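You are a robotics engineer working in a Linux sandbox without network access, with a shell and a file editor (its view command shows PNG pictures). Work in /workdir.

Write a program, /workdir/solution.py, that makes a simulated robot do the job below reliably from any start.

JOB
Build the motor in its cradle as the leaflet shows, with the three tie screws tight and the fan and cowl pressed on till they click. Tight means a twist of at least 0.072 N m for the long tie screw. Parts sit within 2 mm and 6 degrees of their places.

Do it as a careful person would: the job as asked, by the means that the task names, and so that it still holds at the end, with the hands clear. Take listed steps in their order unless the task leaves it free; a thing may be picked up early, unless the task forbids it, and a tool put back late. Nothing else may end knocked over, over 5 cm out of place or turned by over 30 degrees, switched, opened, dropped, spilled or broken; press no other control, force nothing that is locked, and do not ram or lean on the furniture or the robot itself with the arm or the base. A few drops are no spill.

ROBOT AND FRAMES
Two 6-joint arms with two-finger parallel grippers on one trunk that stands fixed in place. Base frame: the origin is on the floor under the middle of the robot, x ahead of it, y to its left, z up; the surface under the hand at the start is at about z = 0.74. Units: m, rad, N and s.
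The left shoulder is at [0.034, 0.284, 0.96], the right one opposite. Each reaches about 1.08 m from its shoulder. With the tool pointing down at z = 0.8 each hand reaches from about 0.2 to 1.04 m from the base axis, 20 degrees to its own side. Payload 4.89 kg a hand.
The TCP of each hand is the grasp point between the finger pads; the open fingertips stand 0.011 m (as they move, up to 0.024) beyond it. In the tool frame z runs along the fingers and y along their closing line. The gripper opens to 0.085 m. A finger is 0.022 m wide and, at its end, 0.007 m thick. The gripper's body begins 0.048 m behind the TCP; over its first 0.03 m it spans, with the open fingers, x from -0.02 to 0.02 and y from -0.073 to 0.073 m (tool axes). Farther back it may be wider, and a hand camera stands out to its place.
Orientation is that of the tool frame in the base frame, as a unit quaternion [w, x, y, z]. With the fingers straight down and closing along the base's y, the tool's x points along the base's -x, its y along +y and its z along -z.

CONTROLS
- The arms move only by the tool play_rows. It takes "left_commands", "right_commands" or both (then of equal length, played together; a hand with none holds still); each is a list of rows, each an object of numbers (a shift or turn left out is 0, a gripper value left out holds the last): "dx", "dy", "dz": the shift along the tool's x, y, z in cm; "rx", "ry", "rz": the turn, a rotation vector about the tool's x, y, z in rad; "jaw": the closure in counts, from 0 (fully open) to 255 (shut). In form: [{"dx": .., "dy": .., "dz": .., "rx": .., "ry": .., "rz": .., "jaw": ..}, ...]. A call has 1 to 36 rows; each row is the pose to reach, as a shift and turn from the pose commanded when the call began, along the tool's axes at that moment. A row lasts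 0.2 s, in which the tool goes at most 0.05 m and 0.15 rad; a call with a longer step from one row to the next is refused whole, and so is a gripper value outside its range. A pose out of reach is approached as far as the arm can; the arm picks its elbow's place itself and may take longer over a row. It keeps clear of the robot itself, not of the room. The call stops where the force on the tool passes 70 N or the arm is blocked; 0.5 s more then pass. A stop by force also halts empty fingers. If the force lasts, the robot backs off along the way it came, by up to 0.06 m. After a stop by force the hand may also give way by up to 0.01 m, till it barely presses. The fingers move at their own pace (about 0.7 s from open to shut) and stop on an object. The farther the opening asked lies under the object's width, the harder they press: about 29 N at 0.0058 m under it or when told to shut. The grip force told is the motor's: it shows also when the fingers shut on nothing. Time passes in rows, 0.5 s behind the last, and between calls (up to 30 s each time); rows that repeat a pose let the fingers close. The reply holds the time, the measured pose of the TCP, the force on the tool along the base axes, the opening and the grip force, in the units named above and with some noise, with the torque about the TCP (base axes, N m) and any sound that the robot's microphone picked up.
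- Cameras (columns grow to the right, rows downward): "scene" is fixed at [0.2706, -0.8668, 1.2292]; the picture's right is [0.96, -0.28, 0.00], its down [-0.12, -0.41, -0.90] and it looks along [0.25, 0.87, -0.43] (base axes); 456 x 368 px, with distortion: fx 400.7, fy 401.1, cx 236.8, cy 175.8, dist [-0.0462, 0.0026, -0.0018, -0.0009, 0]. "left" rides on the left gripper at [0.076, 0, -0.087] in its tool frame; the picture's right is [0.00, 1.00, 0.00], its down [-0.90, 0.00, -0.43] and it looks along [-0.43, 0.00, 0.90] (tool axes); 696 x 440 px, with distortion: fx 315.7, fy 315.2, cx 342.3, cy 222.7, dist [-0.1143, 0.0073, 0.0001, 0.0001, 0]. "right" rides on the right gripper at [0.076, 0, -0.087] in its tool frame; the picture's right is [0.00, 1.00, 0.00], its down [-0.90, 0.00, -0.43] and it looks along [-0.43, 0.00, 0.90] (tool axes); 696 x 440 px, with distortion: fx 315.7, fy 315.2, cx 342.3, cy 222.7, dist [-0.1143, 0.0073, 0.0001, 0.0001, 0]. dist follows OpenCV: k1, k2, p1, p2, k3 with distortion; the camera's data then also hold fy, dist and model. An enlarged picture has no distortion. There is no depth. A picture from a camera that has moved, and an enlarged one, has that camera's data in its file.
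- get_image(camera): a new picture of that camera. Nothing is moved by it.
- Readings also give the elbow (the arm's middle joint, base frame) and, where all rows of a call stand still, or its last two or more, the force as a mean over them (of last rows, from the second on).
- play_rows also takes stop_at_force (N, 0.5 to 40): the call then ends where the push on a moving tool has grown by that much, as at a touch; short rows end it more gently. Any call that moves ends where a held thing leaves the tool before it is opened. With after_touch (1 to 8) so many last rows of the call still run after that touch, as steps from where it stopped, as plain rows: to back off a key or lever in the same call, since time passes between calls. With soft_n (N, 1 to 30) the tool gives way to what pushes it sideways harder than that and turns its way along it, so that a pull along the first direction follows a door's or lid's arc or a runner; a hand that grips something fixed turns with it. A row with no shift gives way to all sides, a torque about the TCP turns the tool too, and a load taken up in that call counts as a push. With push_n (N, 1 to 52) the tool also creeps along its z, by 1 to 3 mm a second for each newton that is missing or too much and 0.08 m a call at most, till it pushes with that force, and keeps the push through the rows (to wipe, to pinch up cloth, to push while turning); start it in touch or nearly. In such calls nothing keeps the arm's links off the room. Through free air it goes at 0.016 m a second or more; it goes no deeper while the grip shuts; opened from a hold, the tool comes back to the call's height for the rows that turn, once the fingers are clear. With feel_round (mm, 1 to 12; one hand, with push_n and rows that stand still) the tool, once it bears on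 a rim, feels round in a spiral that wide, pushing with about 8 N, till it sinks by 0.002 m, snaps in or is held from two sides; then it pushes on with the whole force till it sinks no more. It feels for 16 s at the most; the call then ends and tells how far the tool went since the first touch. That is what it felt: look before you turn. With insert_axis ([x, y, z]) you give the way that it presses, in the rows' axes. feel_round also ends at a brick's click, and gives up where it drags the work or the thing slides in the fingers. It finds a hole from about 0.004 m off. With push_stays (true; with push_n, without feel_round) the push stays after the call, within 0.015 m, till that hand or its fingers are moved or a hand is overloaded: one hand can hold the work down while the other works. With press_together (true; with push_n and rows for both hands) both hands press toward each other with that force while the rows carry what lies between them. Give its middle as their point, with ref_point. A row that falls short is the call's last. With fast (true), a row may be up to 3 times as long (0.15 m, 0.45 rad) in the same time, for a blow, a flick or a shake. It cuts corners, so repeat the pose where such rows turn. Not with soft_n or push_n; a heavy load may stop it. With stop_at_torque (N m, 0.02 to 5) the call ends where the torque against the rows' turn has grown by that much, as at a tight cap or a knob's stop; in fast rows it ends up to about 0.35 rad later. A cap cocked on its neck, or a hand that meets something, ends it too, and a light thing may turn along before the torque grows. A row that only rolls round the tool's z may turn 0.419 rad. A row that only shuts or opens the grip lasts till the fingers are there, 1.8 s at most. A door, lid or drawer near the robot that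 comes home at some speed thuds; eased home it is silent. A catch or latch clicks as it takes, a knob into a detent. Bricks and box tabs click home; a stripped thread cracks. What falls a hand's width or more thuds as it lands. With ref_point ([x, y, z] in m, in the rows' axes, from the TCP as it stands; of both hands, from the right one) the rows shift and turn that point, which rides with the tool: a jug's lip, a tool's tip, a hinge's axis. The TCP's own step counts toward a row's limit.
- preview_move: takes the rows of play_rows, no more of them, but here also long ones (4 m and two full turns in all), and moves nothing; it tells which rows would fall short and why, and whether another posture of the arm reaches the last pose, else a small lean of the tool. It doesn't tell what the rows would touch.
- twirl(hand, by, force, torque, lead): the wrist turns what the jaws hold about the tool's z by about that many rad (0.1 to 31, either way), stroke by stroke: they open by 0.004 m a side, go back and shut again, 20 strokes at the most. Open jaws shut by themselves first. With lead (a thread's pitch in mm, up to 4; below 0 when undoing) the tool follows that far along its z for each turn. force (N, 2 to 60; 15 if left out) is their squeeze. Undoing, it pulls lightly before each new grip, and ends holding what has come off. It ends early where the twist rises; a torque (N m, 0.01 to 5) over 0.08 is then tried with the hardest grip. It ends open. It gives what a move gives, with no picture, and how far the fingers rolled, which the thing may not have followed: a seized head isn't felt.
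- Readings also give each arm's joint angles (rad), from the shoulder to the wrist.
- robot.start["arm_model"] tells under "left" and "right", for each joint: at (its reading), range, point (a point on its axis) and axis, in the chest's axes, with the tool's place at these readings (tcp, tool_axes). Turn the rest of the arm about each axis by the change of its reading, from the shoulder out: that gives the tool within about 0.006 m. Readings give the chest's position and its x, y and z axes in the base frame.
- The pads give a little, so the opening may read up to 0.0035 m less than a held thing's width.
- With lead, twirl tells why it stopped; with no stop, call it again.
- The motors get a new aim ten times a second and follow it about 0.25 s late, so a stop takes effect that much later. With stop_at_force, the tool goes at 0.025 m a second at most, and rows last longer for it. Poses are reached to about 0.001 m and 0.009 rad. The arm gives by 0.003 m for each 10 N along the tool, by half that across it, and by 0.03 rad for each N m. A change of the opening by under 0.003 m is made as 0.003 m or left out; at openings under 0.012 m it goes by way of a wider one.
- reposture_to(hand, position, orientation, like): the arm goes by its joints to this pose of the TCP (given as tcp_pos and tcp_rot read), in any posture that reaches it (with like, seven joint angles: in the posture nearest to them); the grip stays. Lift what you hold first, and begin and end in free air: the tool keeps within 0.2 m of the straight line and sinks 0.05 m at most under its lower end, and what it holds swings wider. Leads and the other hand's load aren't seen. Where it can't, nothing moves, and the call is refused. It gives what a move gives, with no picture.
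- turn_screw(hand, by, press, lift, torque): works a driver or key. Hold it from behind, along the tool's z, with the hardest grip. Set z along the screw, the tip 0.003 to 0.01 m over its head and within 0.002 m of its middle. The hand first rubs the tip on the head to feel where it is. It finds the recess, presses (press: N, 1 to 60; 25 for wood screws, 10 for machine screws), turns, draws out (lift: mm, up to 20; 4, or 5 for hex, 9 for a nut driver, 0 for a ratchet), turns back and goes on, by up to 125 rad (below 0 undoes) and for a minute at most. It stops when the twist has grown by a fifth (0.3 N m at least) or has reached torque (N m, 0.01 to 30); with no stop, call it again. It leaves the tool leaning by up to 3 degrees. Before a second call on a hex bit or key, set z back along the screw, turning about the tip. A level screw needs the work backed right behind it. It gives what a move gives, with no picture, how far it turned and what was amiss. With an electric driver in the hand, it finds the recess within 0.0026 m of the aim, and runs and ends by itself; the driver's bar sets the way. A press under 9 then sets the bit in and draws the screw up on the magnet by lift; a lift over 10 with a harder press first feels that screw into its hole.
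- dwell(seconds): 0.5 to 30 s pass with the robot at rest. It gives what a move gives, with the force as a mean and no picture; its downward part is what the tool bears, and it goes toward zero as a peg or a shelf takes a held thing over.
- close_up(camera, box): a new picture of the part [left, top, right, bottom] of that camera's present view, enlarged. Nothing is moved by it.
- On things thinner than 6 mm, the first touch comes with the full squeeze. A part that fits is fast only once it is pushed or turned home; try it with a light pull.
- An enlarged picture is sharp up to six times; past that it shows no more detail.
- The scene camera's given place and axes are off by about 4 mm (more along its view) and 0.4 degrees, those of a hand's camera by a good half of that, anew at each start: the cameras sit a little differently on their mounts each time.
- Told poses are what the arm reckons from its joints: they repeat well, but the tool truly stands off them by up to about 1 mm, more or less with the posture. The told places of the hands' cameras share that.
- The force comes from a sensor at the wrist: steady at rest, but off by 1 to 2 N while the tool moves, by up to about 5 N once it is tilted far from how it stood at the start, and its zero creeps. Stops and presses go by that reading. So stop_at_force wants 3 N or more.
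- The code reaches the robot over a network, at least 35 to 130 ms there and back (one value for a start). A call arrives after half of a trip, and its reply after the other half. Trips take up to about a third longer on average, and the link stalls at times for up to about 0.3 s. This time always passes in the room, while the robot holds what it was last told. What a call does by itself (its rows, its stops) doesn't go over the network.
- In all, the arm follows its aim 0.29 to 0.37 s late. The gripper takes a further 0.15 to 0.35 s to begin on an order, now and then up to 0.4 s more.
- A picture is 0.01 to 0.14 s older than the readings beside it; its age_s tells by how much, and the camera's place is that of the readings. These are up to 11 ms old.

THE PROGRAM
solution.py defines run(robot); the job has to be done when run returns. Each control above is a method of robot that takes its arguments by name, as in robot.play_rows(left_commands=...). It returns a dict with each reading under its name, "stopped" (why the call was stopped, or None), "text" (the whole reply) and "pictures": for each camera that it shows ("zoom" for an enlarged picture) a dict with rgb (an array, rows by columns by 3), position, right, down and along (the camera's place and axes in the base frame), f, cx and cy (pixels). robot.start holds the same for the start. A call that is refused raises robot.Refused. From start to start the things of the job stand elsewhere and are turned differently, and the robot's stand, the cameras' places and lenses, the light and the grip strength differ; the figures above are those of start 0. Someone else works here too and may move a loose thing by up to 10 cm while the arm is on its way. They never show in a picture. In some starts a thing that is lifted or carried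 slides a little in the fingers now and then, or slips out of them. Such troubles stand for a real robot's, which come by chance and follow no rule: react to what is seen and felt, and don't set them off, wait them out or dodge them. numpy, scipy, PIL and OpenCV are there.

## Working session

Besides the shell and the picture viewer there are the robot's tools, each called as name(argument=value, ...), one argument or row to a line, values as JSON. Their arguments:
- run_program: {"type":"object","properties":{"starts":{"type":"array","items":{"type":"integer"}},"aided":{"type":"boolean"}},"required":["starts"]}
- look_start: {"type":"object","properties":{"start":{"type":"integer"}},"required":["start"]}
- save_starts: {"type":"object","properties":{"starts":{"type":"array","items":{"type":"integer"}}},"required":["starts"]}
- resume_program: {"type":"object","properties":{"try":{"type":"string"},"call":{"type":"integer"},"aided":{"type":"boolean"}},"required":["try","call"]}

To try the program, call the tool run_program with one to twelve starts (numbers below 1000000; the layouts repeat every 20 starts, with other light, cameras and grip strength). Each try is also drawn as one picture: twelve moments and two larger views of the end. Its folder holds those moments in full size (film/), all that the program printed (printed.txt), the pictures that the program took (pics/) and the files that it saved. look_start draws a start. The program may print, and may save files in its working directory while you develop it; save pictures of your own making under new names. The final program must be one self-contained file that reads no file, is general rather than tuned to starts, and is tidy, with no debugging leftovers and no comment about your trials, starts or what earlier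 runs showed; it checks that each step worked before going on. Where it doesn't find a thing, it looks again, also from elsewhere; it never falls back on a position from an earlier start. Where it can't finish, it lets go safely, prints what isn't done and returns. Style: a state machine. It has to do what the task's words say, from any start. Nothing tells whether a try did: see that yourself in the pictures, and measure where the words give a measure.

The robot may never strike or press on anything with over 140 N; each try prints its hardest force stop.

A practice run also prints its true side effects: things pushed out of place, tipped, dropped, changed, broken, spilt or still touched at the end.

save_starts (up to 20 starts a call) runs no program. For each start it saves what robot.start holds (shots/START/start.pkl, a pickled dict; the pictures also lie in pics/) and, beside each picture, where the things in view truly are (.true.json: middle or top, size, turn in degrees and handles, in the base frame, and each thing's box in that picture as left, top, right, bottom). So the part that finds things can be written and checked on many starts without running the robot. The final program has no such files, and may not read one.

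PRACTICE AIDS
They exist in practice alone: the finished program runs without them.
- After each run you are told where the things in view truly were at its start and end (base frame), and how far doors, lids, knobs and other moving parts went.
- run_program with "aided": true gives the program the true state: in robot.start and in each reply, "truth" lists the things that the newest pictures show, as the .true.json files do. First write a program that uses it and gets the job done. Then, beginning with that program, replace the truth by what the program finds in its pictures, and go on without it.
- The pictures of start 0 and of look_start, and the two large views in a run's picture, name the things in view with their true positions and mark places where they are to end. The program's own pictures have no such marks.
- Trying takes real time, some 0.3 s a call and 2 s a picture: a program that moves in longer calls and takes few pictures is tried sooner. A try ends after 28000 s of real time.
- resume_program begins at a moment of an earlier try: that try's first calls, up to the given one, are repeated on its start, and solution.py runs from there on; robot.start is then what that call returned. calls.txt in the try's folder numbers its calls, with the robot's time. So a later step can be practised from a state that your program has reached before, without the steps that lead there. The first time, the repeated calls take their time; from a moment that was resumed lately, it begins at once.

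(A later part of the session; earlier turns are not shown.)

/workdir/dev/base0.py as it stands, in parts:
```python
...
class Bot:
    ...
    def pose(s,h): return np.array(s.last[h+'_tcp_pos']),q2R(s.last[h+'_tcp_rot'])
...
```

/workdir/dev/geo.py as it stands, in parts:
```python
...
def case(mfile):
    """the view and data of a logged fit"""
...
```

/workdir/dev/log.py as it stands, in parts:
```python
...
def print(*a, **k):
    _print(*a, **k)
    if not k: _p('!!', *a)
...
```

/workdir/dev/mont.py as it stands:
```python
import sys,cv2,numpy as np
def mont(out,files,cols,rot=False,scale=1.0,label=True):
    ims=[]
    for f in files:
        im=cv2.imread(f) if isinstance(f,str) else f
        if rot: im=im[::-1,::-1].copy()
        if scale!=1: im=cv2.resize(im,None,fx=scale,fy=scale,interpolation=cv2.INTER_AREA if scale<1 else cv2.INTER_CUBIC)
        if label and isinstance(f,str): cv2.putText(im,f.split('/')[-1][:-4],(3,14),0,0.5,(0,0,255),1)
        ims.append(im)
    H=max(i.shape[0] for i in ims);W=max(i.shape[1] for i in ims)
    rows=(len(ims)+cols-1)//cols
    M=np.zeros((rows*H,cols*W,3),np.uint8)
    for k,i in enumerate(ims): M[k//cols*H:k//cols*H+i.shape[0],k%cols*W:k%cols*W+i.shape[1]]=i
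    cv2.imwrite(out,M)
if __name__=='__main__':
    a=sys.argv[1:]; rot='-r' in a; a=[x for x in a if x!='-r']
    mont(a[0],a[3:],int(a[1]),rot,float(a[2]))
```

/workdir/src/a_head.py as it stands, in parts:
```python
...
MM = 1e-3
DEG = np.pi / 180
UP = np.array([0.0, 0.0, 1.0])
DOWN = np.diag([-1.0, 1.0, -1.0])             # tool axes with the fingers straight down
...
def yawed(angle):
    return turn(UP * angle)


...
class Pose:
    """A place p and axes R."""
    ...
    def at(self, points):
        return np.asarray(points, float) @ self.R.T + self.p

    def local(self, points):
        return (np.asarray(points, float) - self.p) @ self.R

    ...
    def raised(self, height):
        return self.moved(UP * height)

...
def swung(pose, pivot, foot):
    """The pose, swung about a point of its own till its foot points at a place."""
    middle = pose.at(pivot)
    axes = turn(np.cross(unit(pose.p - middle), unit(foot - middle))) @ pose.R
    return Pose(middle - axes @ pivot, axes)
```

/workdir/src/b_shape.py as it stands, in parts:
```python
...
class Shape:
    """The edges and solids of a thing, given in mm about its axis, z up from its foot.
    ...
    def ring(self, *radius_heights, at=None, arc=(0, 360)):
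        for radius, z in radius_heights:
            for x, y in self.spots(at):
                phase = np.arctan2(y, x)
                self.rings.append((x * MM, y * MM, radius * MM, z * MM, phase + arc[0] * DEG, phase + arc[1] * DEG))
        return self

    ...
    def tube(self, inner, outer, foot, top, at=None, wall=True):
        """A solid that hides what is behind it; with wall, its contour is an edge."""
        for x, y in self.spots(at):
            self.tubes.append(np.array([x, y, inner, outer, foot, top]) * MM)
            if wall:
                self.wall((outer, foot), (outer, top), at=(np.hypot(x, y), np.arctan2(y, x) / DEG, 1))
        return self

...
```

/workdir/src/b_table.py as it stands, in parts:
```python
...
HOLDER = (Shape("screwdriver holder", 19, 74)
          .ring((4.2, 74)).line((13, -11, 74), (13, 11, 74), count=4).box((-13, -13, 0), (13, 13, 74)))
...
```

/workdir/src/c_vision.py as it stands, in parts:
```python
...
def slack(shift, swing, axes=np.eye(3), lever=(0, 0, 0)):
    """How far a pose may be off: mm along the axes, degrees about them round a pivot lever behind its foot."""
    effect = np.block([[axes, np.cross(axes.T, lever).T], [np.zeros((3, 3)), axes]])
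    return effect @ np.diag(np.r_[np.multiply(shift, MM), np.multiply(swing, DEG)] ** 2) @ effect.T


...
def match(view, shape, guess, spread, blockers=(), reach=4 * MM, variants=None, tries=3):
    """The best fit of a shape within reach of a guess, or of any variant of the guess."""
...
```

View /workdir/v/a.png

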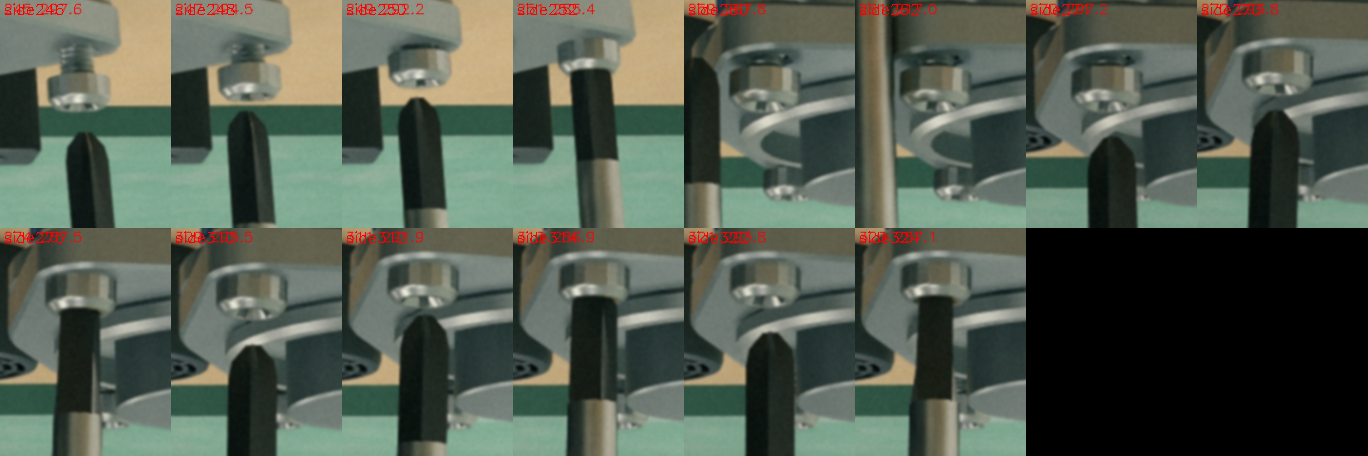

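```bash
cd /workdir; grep -E "fit m|tip m" runs/028_start0/log.txt | cut -c1-150 | head -24; python3 dev/mont.py v/a.png 3 0.62 runs/028_start0/m00[3-8]*.jpg
```

```text
   fit m001 screwdriver score 0.64 at (517.0 -298.4 3.0) yaw 3.9 tilt (0.7 -0.0) moved [-4.03  5.25  0.19] dyaw 4.0 measure
   fit m002 screwdriver score 0.57 at (517.0 -298.1 3.1) yaw 4.4 tilt (0.7 -0.1) moved [-0.01  0.31  0.04] dyaw 0.4 measure
   fit m003 screwdriver score 0.49 at (425.1 119.3 159.8) yaw 0.5 tilt (0.5 0.0) moved [ 0.12 -0.71  1.83] dyaw 0.2 check_hold
   tip m004 contrast 0.43 at (424.5 119.1 159.8) moved [-0.6  -0.25  0.  ]
   fit m005 screwdriver score 0.56 at (422.4 120.3 159.3) yaw 1.3 tilt (1.3 -0.1) moved [-2.45  0.88  2.01] dyaw 0.7 check_hold
   tip m006 contrast 0.35 at (428.0 117.8 159.3) moved [ 5.56 -2.47 -0.03]
   fit m007 screwdriver score 0.48 at (358.1 -57.7 156.8) yaw 1.9 tilt (1.1 0.5) moved [-6.84  2.5  -0.09] dyaw 0.9 check_hold
   tip m008 contrast 0.62 at (356.9 -57.2 156.8) moved [-1.2   0.5  -0.01]
   fit m009 screwdriver score 0.56 at (324.1 -21.6 156.9) yaw 4.2 tilt (2.4 0.2) moved [-0.47 -0.32 -0.23] dyaw 1.9 check_hold
   tip m010 contrast 0.59 at (323.3 -21.2 156.9) moved [-0.75  0.34  0.  ]
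   fit m011 screwdriver score 0.54 at (324.1 -21.5 157.0) yaw 6.0 tilt (2.3 0.2) moved [ 0.76 -0.26  0.06] dyaw 1.8 check_hold
   fit m012 screwdriver holder score 0.34 at (516.2 -298.3 1.1) yaw 4.4 tilt (0.7 -0.1) moved [-0.84 -0.15  0.  ] dyaw 0.1 measure
   fit m013 screwdriver score 0.53 at (517.5 -298.8 83.0) yaw 4.6 tilt (-0.1 0.3) moved [ 0.2  -0.61  0.25] dyaw 0.1 check_hold
   fit m014 screwdriver score 0.52 at (519.0 -300.9 4.2) yaw 1.8 tilt (-0.0 0.5) moved [ 1.62 -2.3   1.4 ] dyaw -2.8 measure
   fit m015 screwdriver score 0.57 at (517.9 -300.5 3.0) yaw 2.5 tilt (0.5 0.3) moved [-1.11  0.34  0.17] dyaw 0.6 measure
   fit m016 screwdriver score 0.55 at (517.1 -299.3 3.1) yaw 4.1 tilt (0.6 0.1) moved [-0.75  1.29  0.11] dyaw 1.7 measure
   fit m017 screwdriver score 0.52 at (325.0 -18.5 159.8) yaw 1.0 tilt (-0.0 -0.4) moved [-0.55  0.53  2.95] dyaw 0.9 check_hold
   tip m018 contrast 0.56 at (324.7 -18.2 159.8) moved [-0.3   0.35  0.  ]
   fit m019 screwdriver score 0.54 at (384.3 120.2 157.9) yaw 0.2 tilt (0.5 -0.3) moved [-0.67 -0.23  0.1 ] dyaw -0.6 check_hold
   tip m020 contrast 0.61 at (383.4 120.4 157.9) moved [-0.9  0.2  0. ]
```

View /workdir/v/a.png

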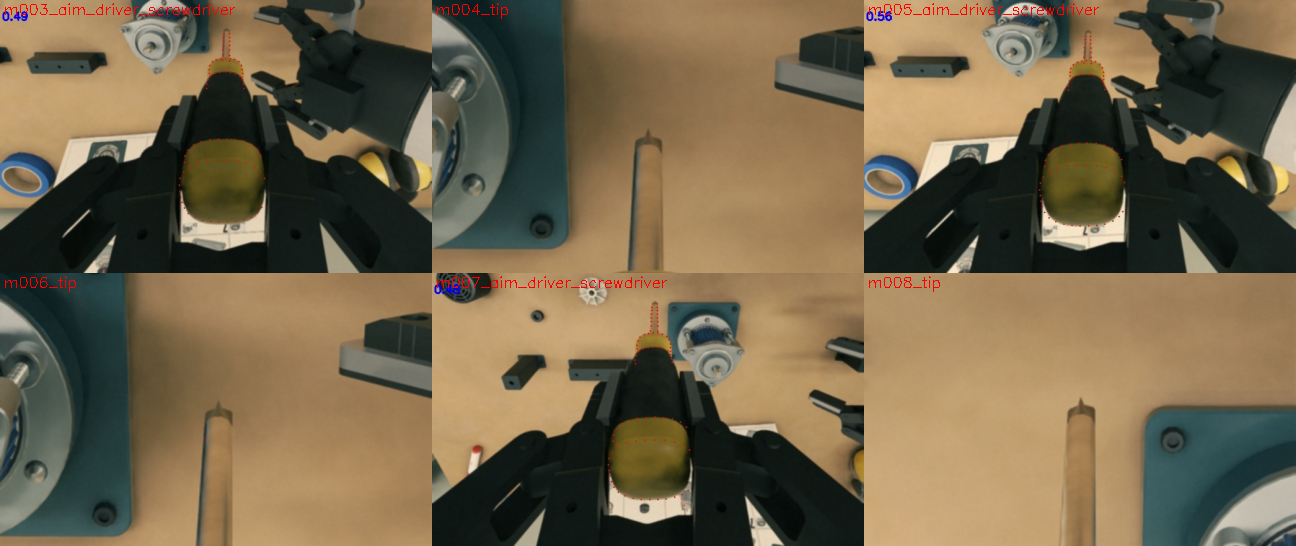

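```bash
cd /workdir; cat > dev/t8.py <<'E'
from geo import *
R='/workdir/runs/'
# run, fit, tip in the tool frame as the filter saw it (x,y,z), true z if known
data=[('023',3,(2.98,.96,182.99),183),('023',5,(6.93,1.17,182.97),None),('023',7,(7.75,1.07,182.82),None),('024',3,(1.1,.42,182.65),182.8),('024',5,(1.83,.56,182.48),None),('024',7,(2.07,1.42,182.27),None),('024',9,(2.34,1.01,182.14),None),('024',11,(5.84,.37,182.08),None),
('025',3,(.48,.1,183.0),183),('025',15,(4.9,.8,182),None),('025',17,(5.3,.8,181.9),None),('028',3,(1.12,-.18,170.29),172.8),('028',7,(6.06,1.21,168.26),None),('028',9,(7.28,1.25,168.47),None),('028',17,(-.17,1.14,170.01),172.9),('028',19,(1.4,1.11,169.9),172.9)]
C=[(case(glob.glob(R+'%s*/m%03d*.pkl'%(r,k))[0]),np.array(t),z) for r,k,t,z in data]
L=[case(f) for f in glob.glob(R+'028*/m00[12]*.pkl')+glob.glob(R+'023*/m00[12]*.pkl')]
def test(*rings):
    D=(Shape("d",17,206,top=1,period=180,stand=HOLDER,sunk=2,lobes=(0.027,-0.045)).ring(*rings).tube(0,2.9,8,100).tube(0,11.3,109,152,wall=False).tube(0,15,152,rings[0][1]-1,wall=False))
    E=[];Z=[];S=[]
    for (v,m),t,z in C:
        tl=m['tool']; piv=UP*.17; g0=tl*Pose([0,0,round(t[2]/10.7)*.0107+.001],DOWN@yawed(0.05))
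        var=[swung(g0,piv,g0.p+tl.R[:,0]*.16*d*DEG).raised(-s*MM) for d in (-4,-2,0,2,4) for s in (-3,0,3,6,9)]
        f=match(v,D,g0,slack((2,.3,1.5),(.3,2,3),tl.R,-piv),variants=var,tries=4); h=tl.local(f.pose.p)*1000
        E.append((h[0]-(t[0]-(h[2]-t[2])*0.285),h[1]-t[1])); S.append(f.score)
        if z: Z.append(h[2]-z)
    lo=[match(v,D,m['fit'],slack((2,2,.3),(.2,.2,4)),m['blockers']) for v,m in L]
    print(rings,'dx,dy',np.mean(E,0),np.std(E,0),'dz',np.array(Z),'score %.2f'%np.mean(S),'locate',[(round(f.score,2),*(f.pose.at(UP*.17)[:2]*1000).round(1).tolist()) for f in lo])
test((15.8,198),(15.8,188),(12,126),(12.3,106))
test((15.6,200.5),(15.6,190.5),(12,128.5),(12.3,108.5))
test((15.8,200),(15.8,190),(12,128),(12.3,108))
test((15.8,199),(15.9,190),(12.2,127),(12.6,106))
test((15.9,199),(16.1,190),(12.4,126),(12.8,105))
E
cd dev; python3 t8.py
```

```text
((15.8, 198), (15.8, 188), (12, 126), (12.3, 106)) dx,dy [-0.82 -0.27] [0.3  0.24] dz [-2.42 -2.61 -2.62 -3.92 -3.02 -3.43] score 0.52 locate [(0.57, 519.1, -298.5), (0.65, 519.0, -298.6), (0.56, 519.1, -298.8), (0.64, 518.7, -298.6)]
((15.6, 200.5), (15.6, 190.5), (12, 128.5), (12.3, 108.5)) dx,dy [-0.59 -0.31] [0.25 0.26] dz [-0.42 -0.55 -0.55 -1.69 -0.88 -0.96] score 0.54 locate [(0.6, 518.1, -298.5), (0.67, 518.1, -298.6), (0.61, 518.1, -298.8), (0.69, 517.8, -298.6)]
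((15.8, 200), (15.8, 190), (12, 128), (12.3, 108)) dx,dy [-0.23 -0.24] [0.36 0.3 ] dz [-0.34 -0.49 -0.48 -1.58 -0.88 -0.75] score 0.52 locate [(0.56, 518.4, -298.5), (0.65, 518.4, -298.6), (0.6, 518.4, -298.8), (0.64, 518.1, -298.6)]
((15.8, 199), (15.9, 190), (12.2, 127), (12.6, 106)) dx,dy [-2.6  -0.29] [0.62 0.36] dz [ 1.06  1.18  0.97 -1.83  0.87 -1.5 ] score 0.52 locate [(0.63, 518.7, -298.5), (0.67, 518.8, -298.6), (0.64, 518.9, -298.8), (0.68, 518.5, -298.6)]
((15.9, 199), (16.1, 190), (12.4, 126), (12.8, 105)) dx,dy [-3.65 -0.3 ] [0.63 0.4 ] dz [ 1.65  1.61  1.52 -3.05 -1.6  -1.16] score 0.52 locate [(0.65, 519.1, -298.5), (0.67, 519.1, -298.6), (0.66, 519.2, -298.8), (0.68, 518.9, -298.6)]
```

```bash
cd /workdir && wc -l src/*.py dev/*.py && cat src/a_head.py src/b_shape.py src/b_table.py
```

```text
    84 src/a_head.py
   124 src/b_shape.py
    61 src/b_table.py
   290 src/c_vision.py
   138 src/d_arm.py
   104 src/e_bench.py
   405 src/f_task.py
    57 dev/base0.py
    20 dev/cfg.py
    31 dev/cfg_driver.py
   279 dev/f_task_old.py
    80 dev/geo.py
   109 dev/log.py
    17 dev/mont.py
    23 dev/rect.py
     7 dev/t1.py
    26 dev/t2.py
    34 dev/t3.py
    18 dev/t4.py
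    16 dev/t5.py
    13 dev/t6.py
     5 dev/t7.py
    23 dev/t8.py
    10 dev/t9.py
    22 dev/x1.py
     7 dev/x2.py
    13 dev/x3.py
    15 dev/x4.py
  2031 total
"""Builds the small motor in its cradle as the leaflet shows.

The hand cameras find every part by fitting its edges.  A state machine takes
the parts in the leaflet's order; each step looks again before it grips, checks
the part in the fingers, sets it by feel and checks the result in a picture.
"""
import cv2
import numpy as np
from scipy.spatial.transform import Rotation

MM = 1e-3
DEG = np.pi / 180
UP = np.array([0.0, 0.0, 1.0])
DOWN = np.diag([-1.0, 1.0, -1.0])             # tool axes with the fingers straight down
TABLE = 0.74                                  # the table's height as told; calibration refines it
WORK_AREA = np.array([[0.15, -0.6], [0.76, 0.6]])


# ------------------------------------------------------------------ geometry

def turn(vector):
    return Rotation.from_rotvec(vector).as_matrix()


def turn_vector(matrix):
    return Rotation.from_matrix(matrix).as_rotvec()


def yawed(angle):
    return turn(UP * angle)


def wrap(angle, period=2 * np.pi):
    return (angle + period / 2) % period - period / 2


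def unit(vector):
    return vector / np.maximum(np.linalg.norm(vector, axis=-1, keepdims=True), 1e-12)


def norm(vector):
    return float(np.linalg.norm(vector))


class Pose:
    """A place p and axes R."""

    def __init__(self, p=(0, 0, 0), R=None):
        self.p = np.array(p, float)
        self.R = np.eye(3) if R is None else np.array(R, float)

    def __mul__(self, other):
        return Pose(self.at(other.p), self.R @ other.R)

    def inverse(self):
        return Pose(-self.R.T @ self.p, self.R.T)

    def at(self, points):
        return np.asarray(points, float) @ self.R.T + self.p

    def local(self, points):
        return (np.asarray(points, float) - self.p) @ self.R

    def moved(self, shift):
        return Pose(self.p + shift, self.R)

    def raised(self, height):
        return self.moved(UP * height)

    @property
    def yaw(self):
        return float(np.arctan2(self.R[1, 0], self.R[0, 0]))

    @property
    def tilt(self):
        return float(np.arccos(np.clip(self.R[2, 2], -1, 1)))


def swung(pose, pivot, foot):
    """The pose, swung about a point of its own till its foot points at a place."""
    middle = pose.at(pivot)
    axes = turn(np.cross(unit(pose.p - middle), unit(foot - middle))) @ pose.R
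    return Pose(middle - axes @ pivot, axes)


# -------------------------------------------------------------------- shapes

class Shape:
    """The edges and solids of a thing, given in mm about its axis, z up from its foot.

    Its first top rings show from above.  It looks the same after a turn by period degrees (0: by any turn).
    It waits on the table, or in a stand: a shape whose own foot is sunk below the thing's.
    With lobes, its rings swell by these shares twice and four times a turn.
    """

    def __init__(self, name, radius=0, height=0, top=0, period=0, stand=None, sunk=0, lobes=(0, 0)):
        self.name, self.radius, self.height, self.lobes = name, radius * MM, height * MM, lobes
        self.top, self.period, self.stand, self.sunk = top, period * DEG, stand, sunk * MM
        self.middle = UP * self.height / 2
        self.rings, self.lines, self.walls, self.tubes, self.boxes = [], [], [], [], []

    @staticmethod
    def spots(at):
        """The axis itself, or the places (distance, first angle, count) evenly round it."""
        if at is None:
            return [(0.0, 0.0)]
        distance, first, count = at
        angles = first * DEG + np.arange(count) * 2 * np.pi / count
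        return list(zip(distance * np.cos(angles), distance * np.sin(angles)))

    def ring(self, *radius_heights, at=None, arc=(0, 360)):
        for radius, z in radius_heights:
            for x, y in self.spots(at):
                phase = np.arctan2(y, x)
                self.rings.append((x * MM, y * MM, radius * MM, z * MM, phase + arc[0] * DEG, phase + arc[1] * DEG))
        return self

    def line(self, *corners, count=1):
        """A chain of straight edges, repeated count times round the axis."""
        for k in range(count):
            chain = np.array(corners, float) * MM @ yawed(2 * np.pi * k / count).T
            self.lines += zip(chain[:-1], chain[1:])
        return self

    def tube(self, inner, outer, foot, top, at=None, wall=True):
        """A solid that hides what is behind it; with wall, its contour is an edge."""
        for x, y in self.spots(at):
            self.tubes.append(np.array([x, y, inner, outer, foot, top]) * MM)
            if wall:
                self.wall((outer, foot), (outer, top), at=(np.hypot(x, y), np.arctan2(y, x) / DEG, 1))
        return self

    def wall(self, lower, upper, at=None):
        for x, y in self.spots(at):
            self.walls.append(np.array([x, y, *lower, *upper]) * MM)
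        return self

    def box(self, low, high, count=1):
        for k in range(count):
            self.boxes.append((np.array(low) * MM, np.array(high) * MM, yawed(2 * np.pi * k / count)))
        return self

    def hull(self, pose):
        """Points that span the thing at a pose."""
        return pose.at([[x * self.radius, y * self.radius, z] for x, y in ((1, 0), (0, 1), (-1, 0), (0, -1))
                        for z in (0, self.height)])

    def turns(self, pose):
        """The pose with every yaw that needs a try of its own."""
        count = max(1, round(self.period / (3 * DEG)))
        return [Pose(pose.p, pose.R @ yawed(self.period * (k - count // 2) / count)) for k in range(count)]

    def rim(self, angles):
        swell = 1 + self.lobes[0] * np.cos(2 * angles) + self.lobes[1] * np.cos(4 * angles)
        return np.column_stack([swell * np.cos(angles), swell * np.sin(angles), 0 * angles])

    def edges(self, eye, spacing):
        """Points along all edges as seen from eye, their directions and their edges' numbers."""
        points, tangents = [], []
        for x, y, radius, z, first, last in self.rings:
            count = max(4, int((last - first) * radius / spacing))
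            angles = first + (np.arange(count) + 0.5) / count * (last - first)
            rim = self.rim(angles)
            points.append(radius * rim + [x, y, z])
            tangents.append(unit(self.rim(angles + 1e-3) - rim))
        lines = list(self.lines)
        for x, y, r0, z0, r1, z1 in self.walls:
            away = np.hypot(eye[0] - x, eye[1] - y)
            graze = (r0 + (eye[2] - z0) * (r1 - r0) / (z1 - z0)) / max(away, 1e-6)
            for side in (-1, 1) if abs(graze) < 0.8 else ():
                angle = np.arctan2(eye[1] - y, eye[0] - x) + side * np.arccos(graze)
                cos, sin = np.cos(angle), np.sin(angle)
                lines.append((np.array([x + r0 * cos, y + r0 * sin, z0]), np.array([x + r1 * cos, y + r1 * sin, z1])))
        for start, end in lines:
            seen = norm(np.cross(end - start, unit(start - eye)))
            count = max(1, int(seen / spacing))
            points.append(start + np.outer((np.arange(count) + 0.5) / count, end - start))
            tangents.append(np.tile(unit(end - start), (count, 1)))
        tags = np.repeat(np.arange(len(points)), [len(p) for p in points])
        return np.vstack(points), np.vstack(tangents), tags

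    def hides(self, points, eye, skin=0.35 * MM):
        """Which points have one of the solids between themselves and the eye."""
        ray = unit(eye - points) + 1e-9
        flat = np.sum(ray[:, :2] ** 2, 1)
        hidden = np.zeros(len(points), bool)

        def within(offset, radius):
            middle = -np.sum(offset * ray[:, :2], 1) / flat
            half = np.sqrt(np.maximum(middle ** 2 - (np.sum(offset ** 2, 1) - radius ** 2) / flat, 0))
            return middle - half, middle + half

        for x, y, inner, outer, foot, top in self.tubes:
            low, high = (foot + skin - points[:, 2]) / ray[:, 2], (top - skin - points[:, 2]) / ray[:, 2]
            enter, leave = within(points[:, :2] - [x, y], outer - skin)
            enter = np.maximum(np.maximum(enter, np.minimum(low, high)), 0)
            leave = np.minimum(leave, np.maximum(low, high))
            depth = np.maximum(leave - enter, 0)
            if inner:
                first, last = within(points[:, :2] - [x, y], inner + skin)
                depth -= np.maximum(np.minimum(leave, last) - np.maximum(enter, first), 0)
            hidden |= depth > skin
        for low, high, axes in self.boxes:
            start, way = points @ axes, ray @ axes + 1e-9
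            a, b = (low + skin - start) / way, (high - skin - start) / way
            hidden |= np.maximum(a, b).min(1) - np.maximum(np.minimum(a, b).max(1), 0) > skin
        return hidden


BOSSES, PINS = (38, 0, 3), (38, 60, 3)        # where the screws and the cradle's pins stand

PLATE = Shape("cradle's plate", 75, 6).tube(0, 60, 0, 6)
STAND = Shape("rotor stand", 26, 42).tube(0, 19, 0, 42)
RACK = Shape("screw rack", 22, 36).tube(0, 12, 0, 36)
HOLDER = (Shape("screwdriver holder", 19, 74)
          .ring((4.2, 74)).line((13, -11, 74), (13, 11, 74), count=4).box((-13, -13, 0), (13, 13, 74)))
CRADLE = (Shape("cradle", 46, 46, top=2, period=120, stand=PLATE)
          .ring((45.7, 33.4), (26.25, 33.6)).tube(26, 46, 6, 34)
          .ring((3.15, 43.3), (1, 45.7), at=PINS).tube(0, 3.15, 34, 43.3, at=PINS))
FLANGE = (Shape("flange", 46, 24, top=4, period=120)
          .ring((45.55, 9.8), (30.35, 14), (14.05, 22), (5.5, 15), (16.1, 21.8), (6.48, 16), (13.05, 21), (29.2, 12.8))
          .ring((46, 4.5), (32.05, 10.3))
          .ring((5.85, 23.8), (4.8, 24), (2.6, 21.7), at=BOSSES).ring((3.65, 9.6), at=PINS)
          .tube(5.5, 46, 4, 10).tube(29.2, 32, 10, 13.8, wall=False).tube(5.5, 16.4, 10, 16, wall=False)
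          .tube(13.1, 16.4, 10, 22).tube(3.6, 6.1, 10, 24, at=BOSSES))
BEARING = (Shape("bearing", 13, 8, top=3)
           .ring((12.5, 8), (10.92, 8), (7.18, 8), (5.6, 8), (12.94, 0.4)).tube(5.1, 13, 0, 8))
STATOR = (Shape("stator", 29, 66, top=2)
          .ring((25.85, 65.6), (28.8, 65), (29, 61.2), (29, 0.1), (26.2, 60.5))
          .tube(26, 29, 0, 66).tube(16, 26, 12, 54, wall=False))
ROTOR = (Shape("rotor", 15.5, 130, top=2, stand=STAND, sunk=5)
         .ring((13.6, 75.5), (14.5, 74), (14.6, 71.5), (3.2, 130), (4.45, 128.3), (4.5, 123.6), (6.8, 88.5))
         .tube(0, 15.4, 42, 70).tube(0, 14.5, 38, 75.5, wall=False).tube(0, 7, 75.5, 88.5)
         .tube(0, 4.95, 88.5, 97.5).tube(0, 4.5, 97.5, 128.3))
SHIELD = (Shape("end shield", 44, 37, top=4, period=120)
          .ring((5.45, 36.8), (22.76, 30.05), (24.67, 30.05), (17.0, 36.7), (25.7, 29))
          .ring((2.56, 25.4), at=BOSSES).ring((5.88, 26), at=BOSSES, arc=(-47, 47))
          .line((42, 4.3, 26), (21.8, 23.2, 26), count=3).line((42, -4.3, 26), (21.8, -23.2, 26), count=3)
          .tube(5.4, 17.2, 26, 37).tube(22.7, 25.8, 26, 29.6, wall=False).tube(5.4, 32, 20, 26, wall=False)
          .tube(2.6, 6, 0, 26, at=BOSSES).box((20, -13, 20), (33, 13, 26), count=3))
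SCREW = (Shape("tie screw", 4.5, 67, top=2, stand=RACK, sunk=3)
         .ring((3.25, 67), (4.35, 65.9), (4.4, 62.5)).tube(0, 4.4, 62.5, 66.5).tube(0, 2.45, 1, 62.5))
SEAL = (Shape("seal", 10, 9, top=3)
        .ring((10, 8.15), (9.2, 9), (5.46, 9), (4.64, 8.15), (10, 0.8)).tube(4.7, 10, 0, 9))
FAN = (Shape("fan", 23, 13, top=3, period=45)
       .ring((22.96, 1.8), (8, 12.85), (4.63, 13)).tube(4.7, 8, 0, 13, wall=False).tube(4.7, 23, 0, 1.8, wall=False)
       .line((8, 0.8, 12), (22.8, 0.8, 12), (22.8, -0.8, 12), (8, -0.8, 12), count=8)
       .box((8, -0.8, 0), (22.8, 0.8, 12), count=8))
COWL = (Shape("cowl", 29, 40, top=4, period=45)
        .ring((23.96, 40), (20.88, 39.9), (19.14, 39.9), (15.87, 39.9), (14.13, 39.9), (10.85, 39.9), (29, 0))
        .line((6, 0.8, 39.9), (24, 0.8, 39.9), count=8).line((6, -0.8, 39.9), (24, -0.8, 39.9), count=8)
        .tube(0, 29, 0, 36).tube(0, 27, 36, 39.9, wall=False))
DRIVER = (Shape("screwdriver", 17, 206, top=1, period=180, stand=HOLDER, sunk=2, lobes=(0.027, -0.045))
          .ring((15.8, 198), (15.8, 188), (12, 126), (12.3, 106))
          .tube(0, 2.9, 8, 100).tube(0, 11.3, 107, 152, wall=False).tube(0, 15, 152, 197, wall=False))


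def fingertip_reach(opening):
    """How far the fingertips stand beyond the TCP."""
    return float(np.interp(opening / MM, [0, 10, 18, 28, 38, 52, 65, 85],
                           [23.9, 24.0, 24.1, 23.6, 22.5, 20.2, 17.3, 10.7])) * MM


def fingers(opening):
    """The two fingers in the tool frame, a little larger than they are."""
    inner, tip = opening / 2 / MM - 0.5, fingertip_reach(opening) / MM + 1
    return (Shape("fingers").box((-12, inner, tip - 39), (12, inner + 9, tip), count=2)
            .box((-12, inner, tip - 39), (12, inner + 16, tip - 6), count=2)
            .box((-21, inner, -60), (21, 74, tip - 38), count=2))
```

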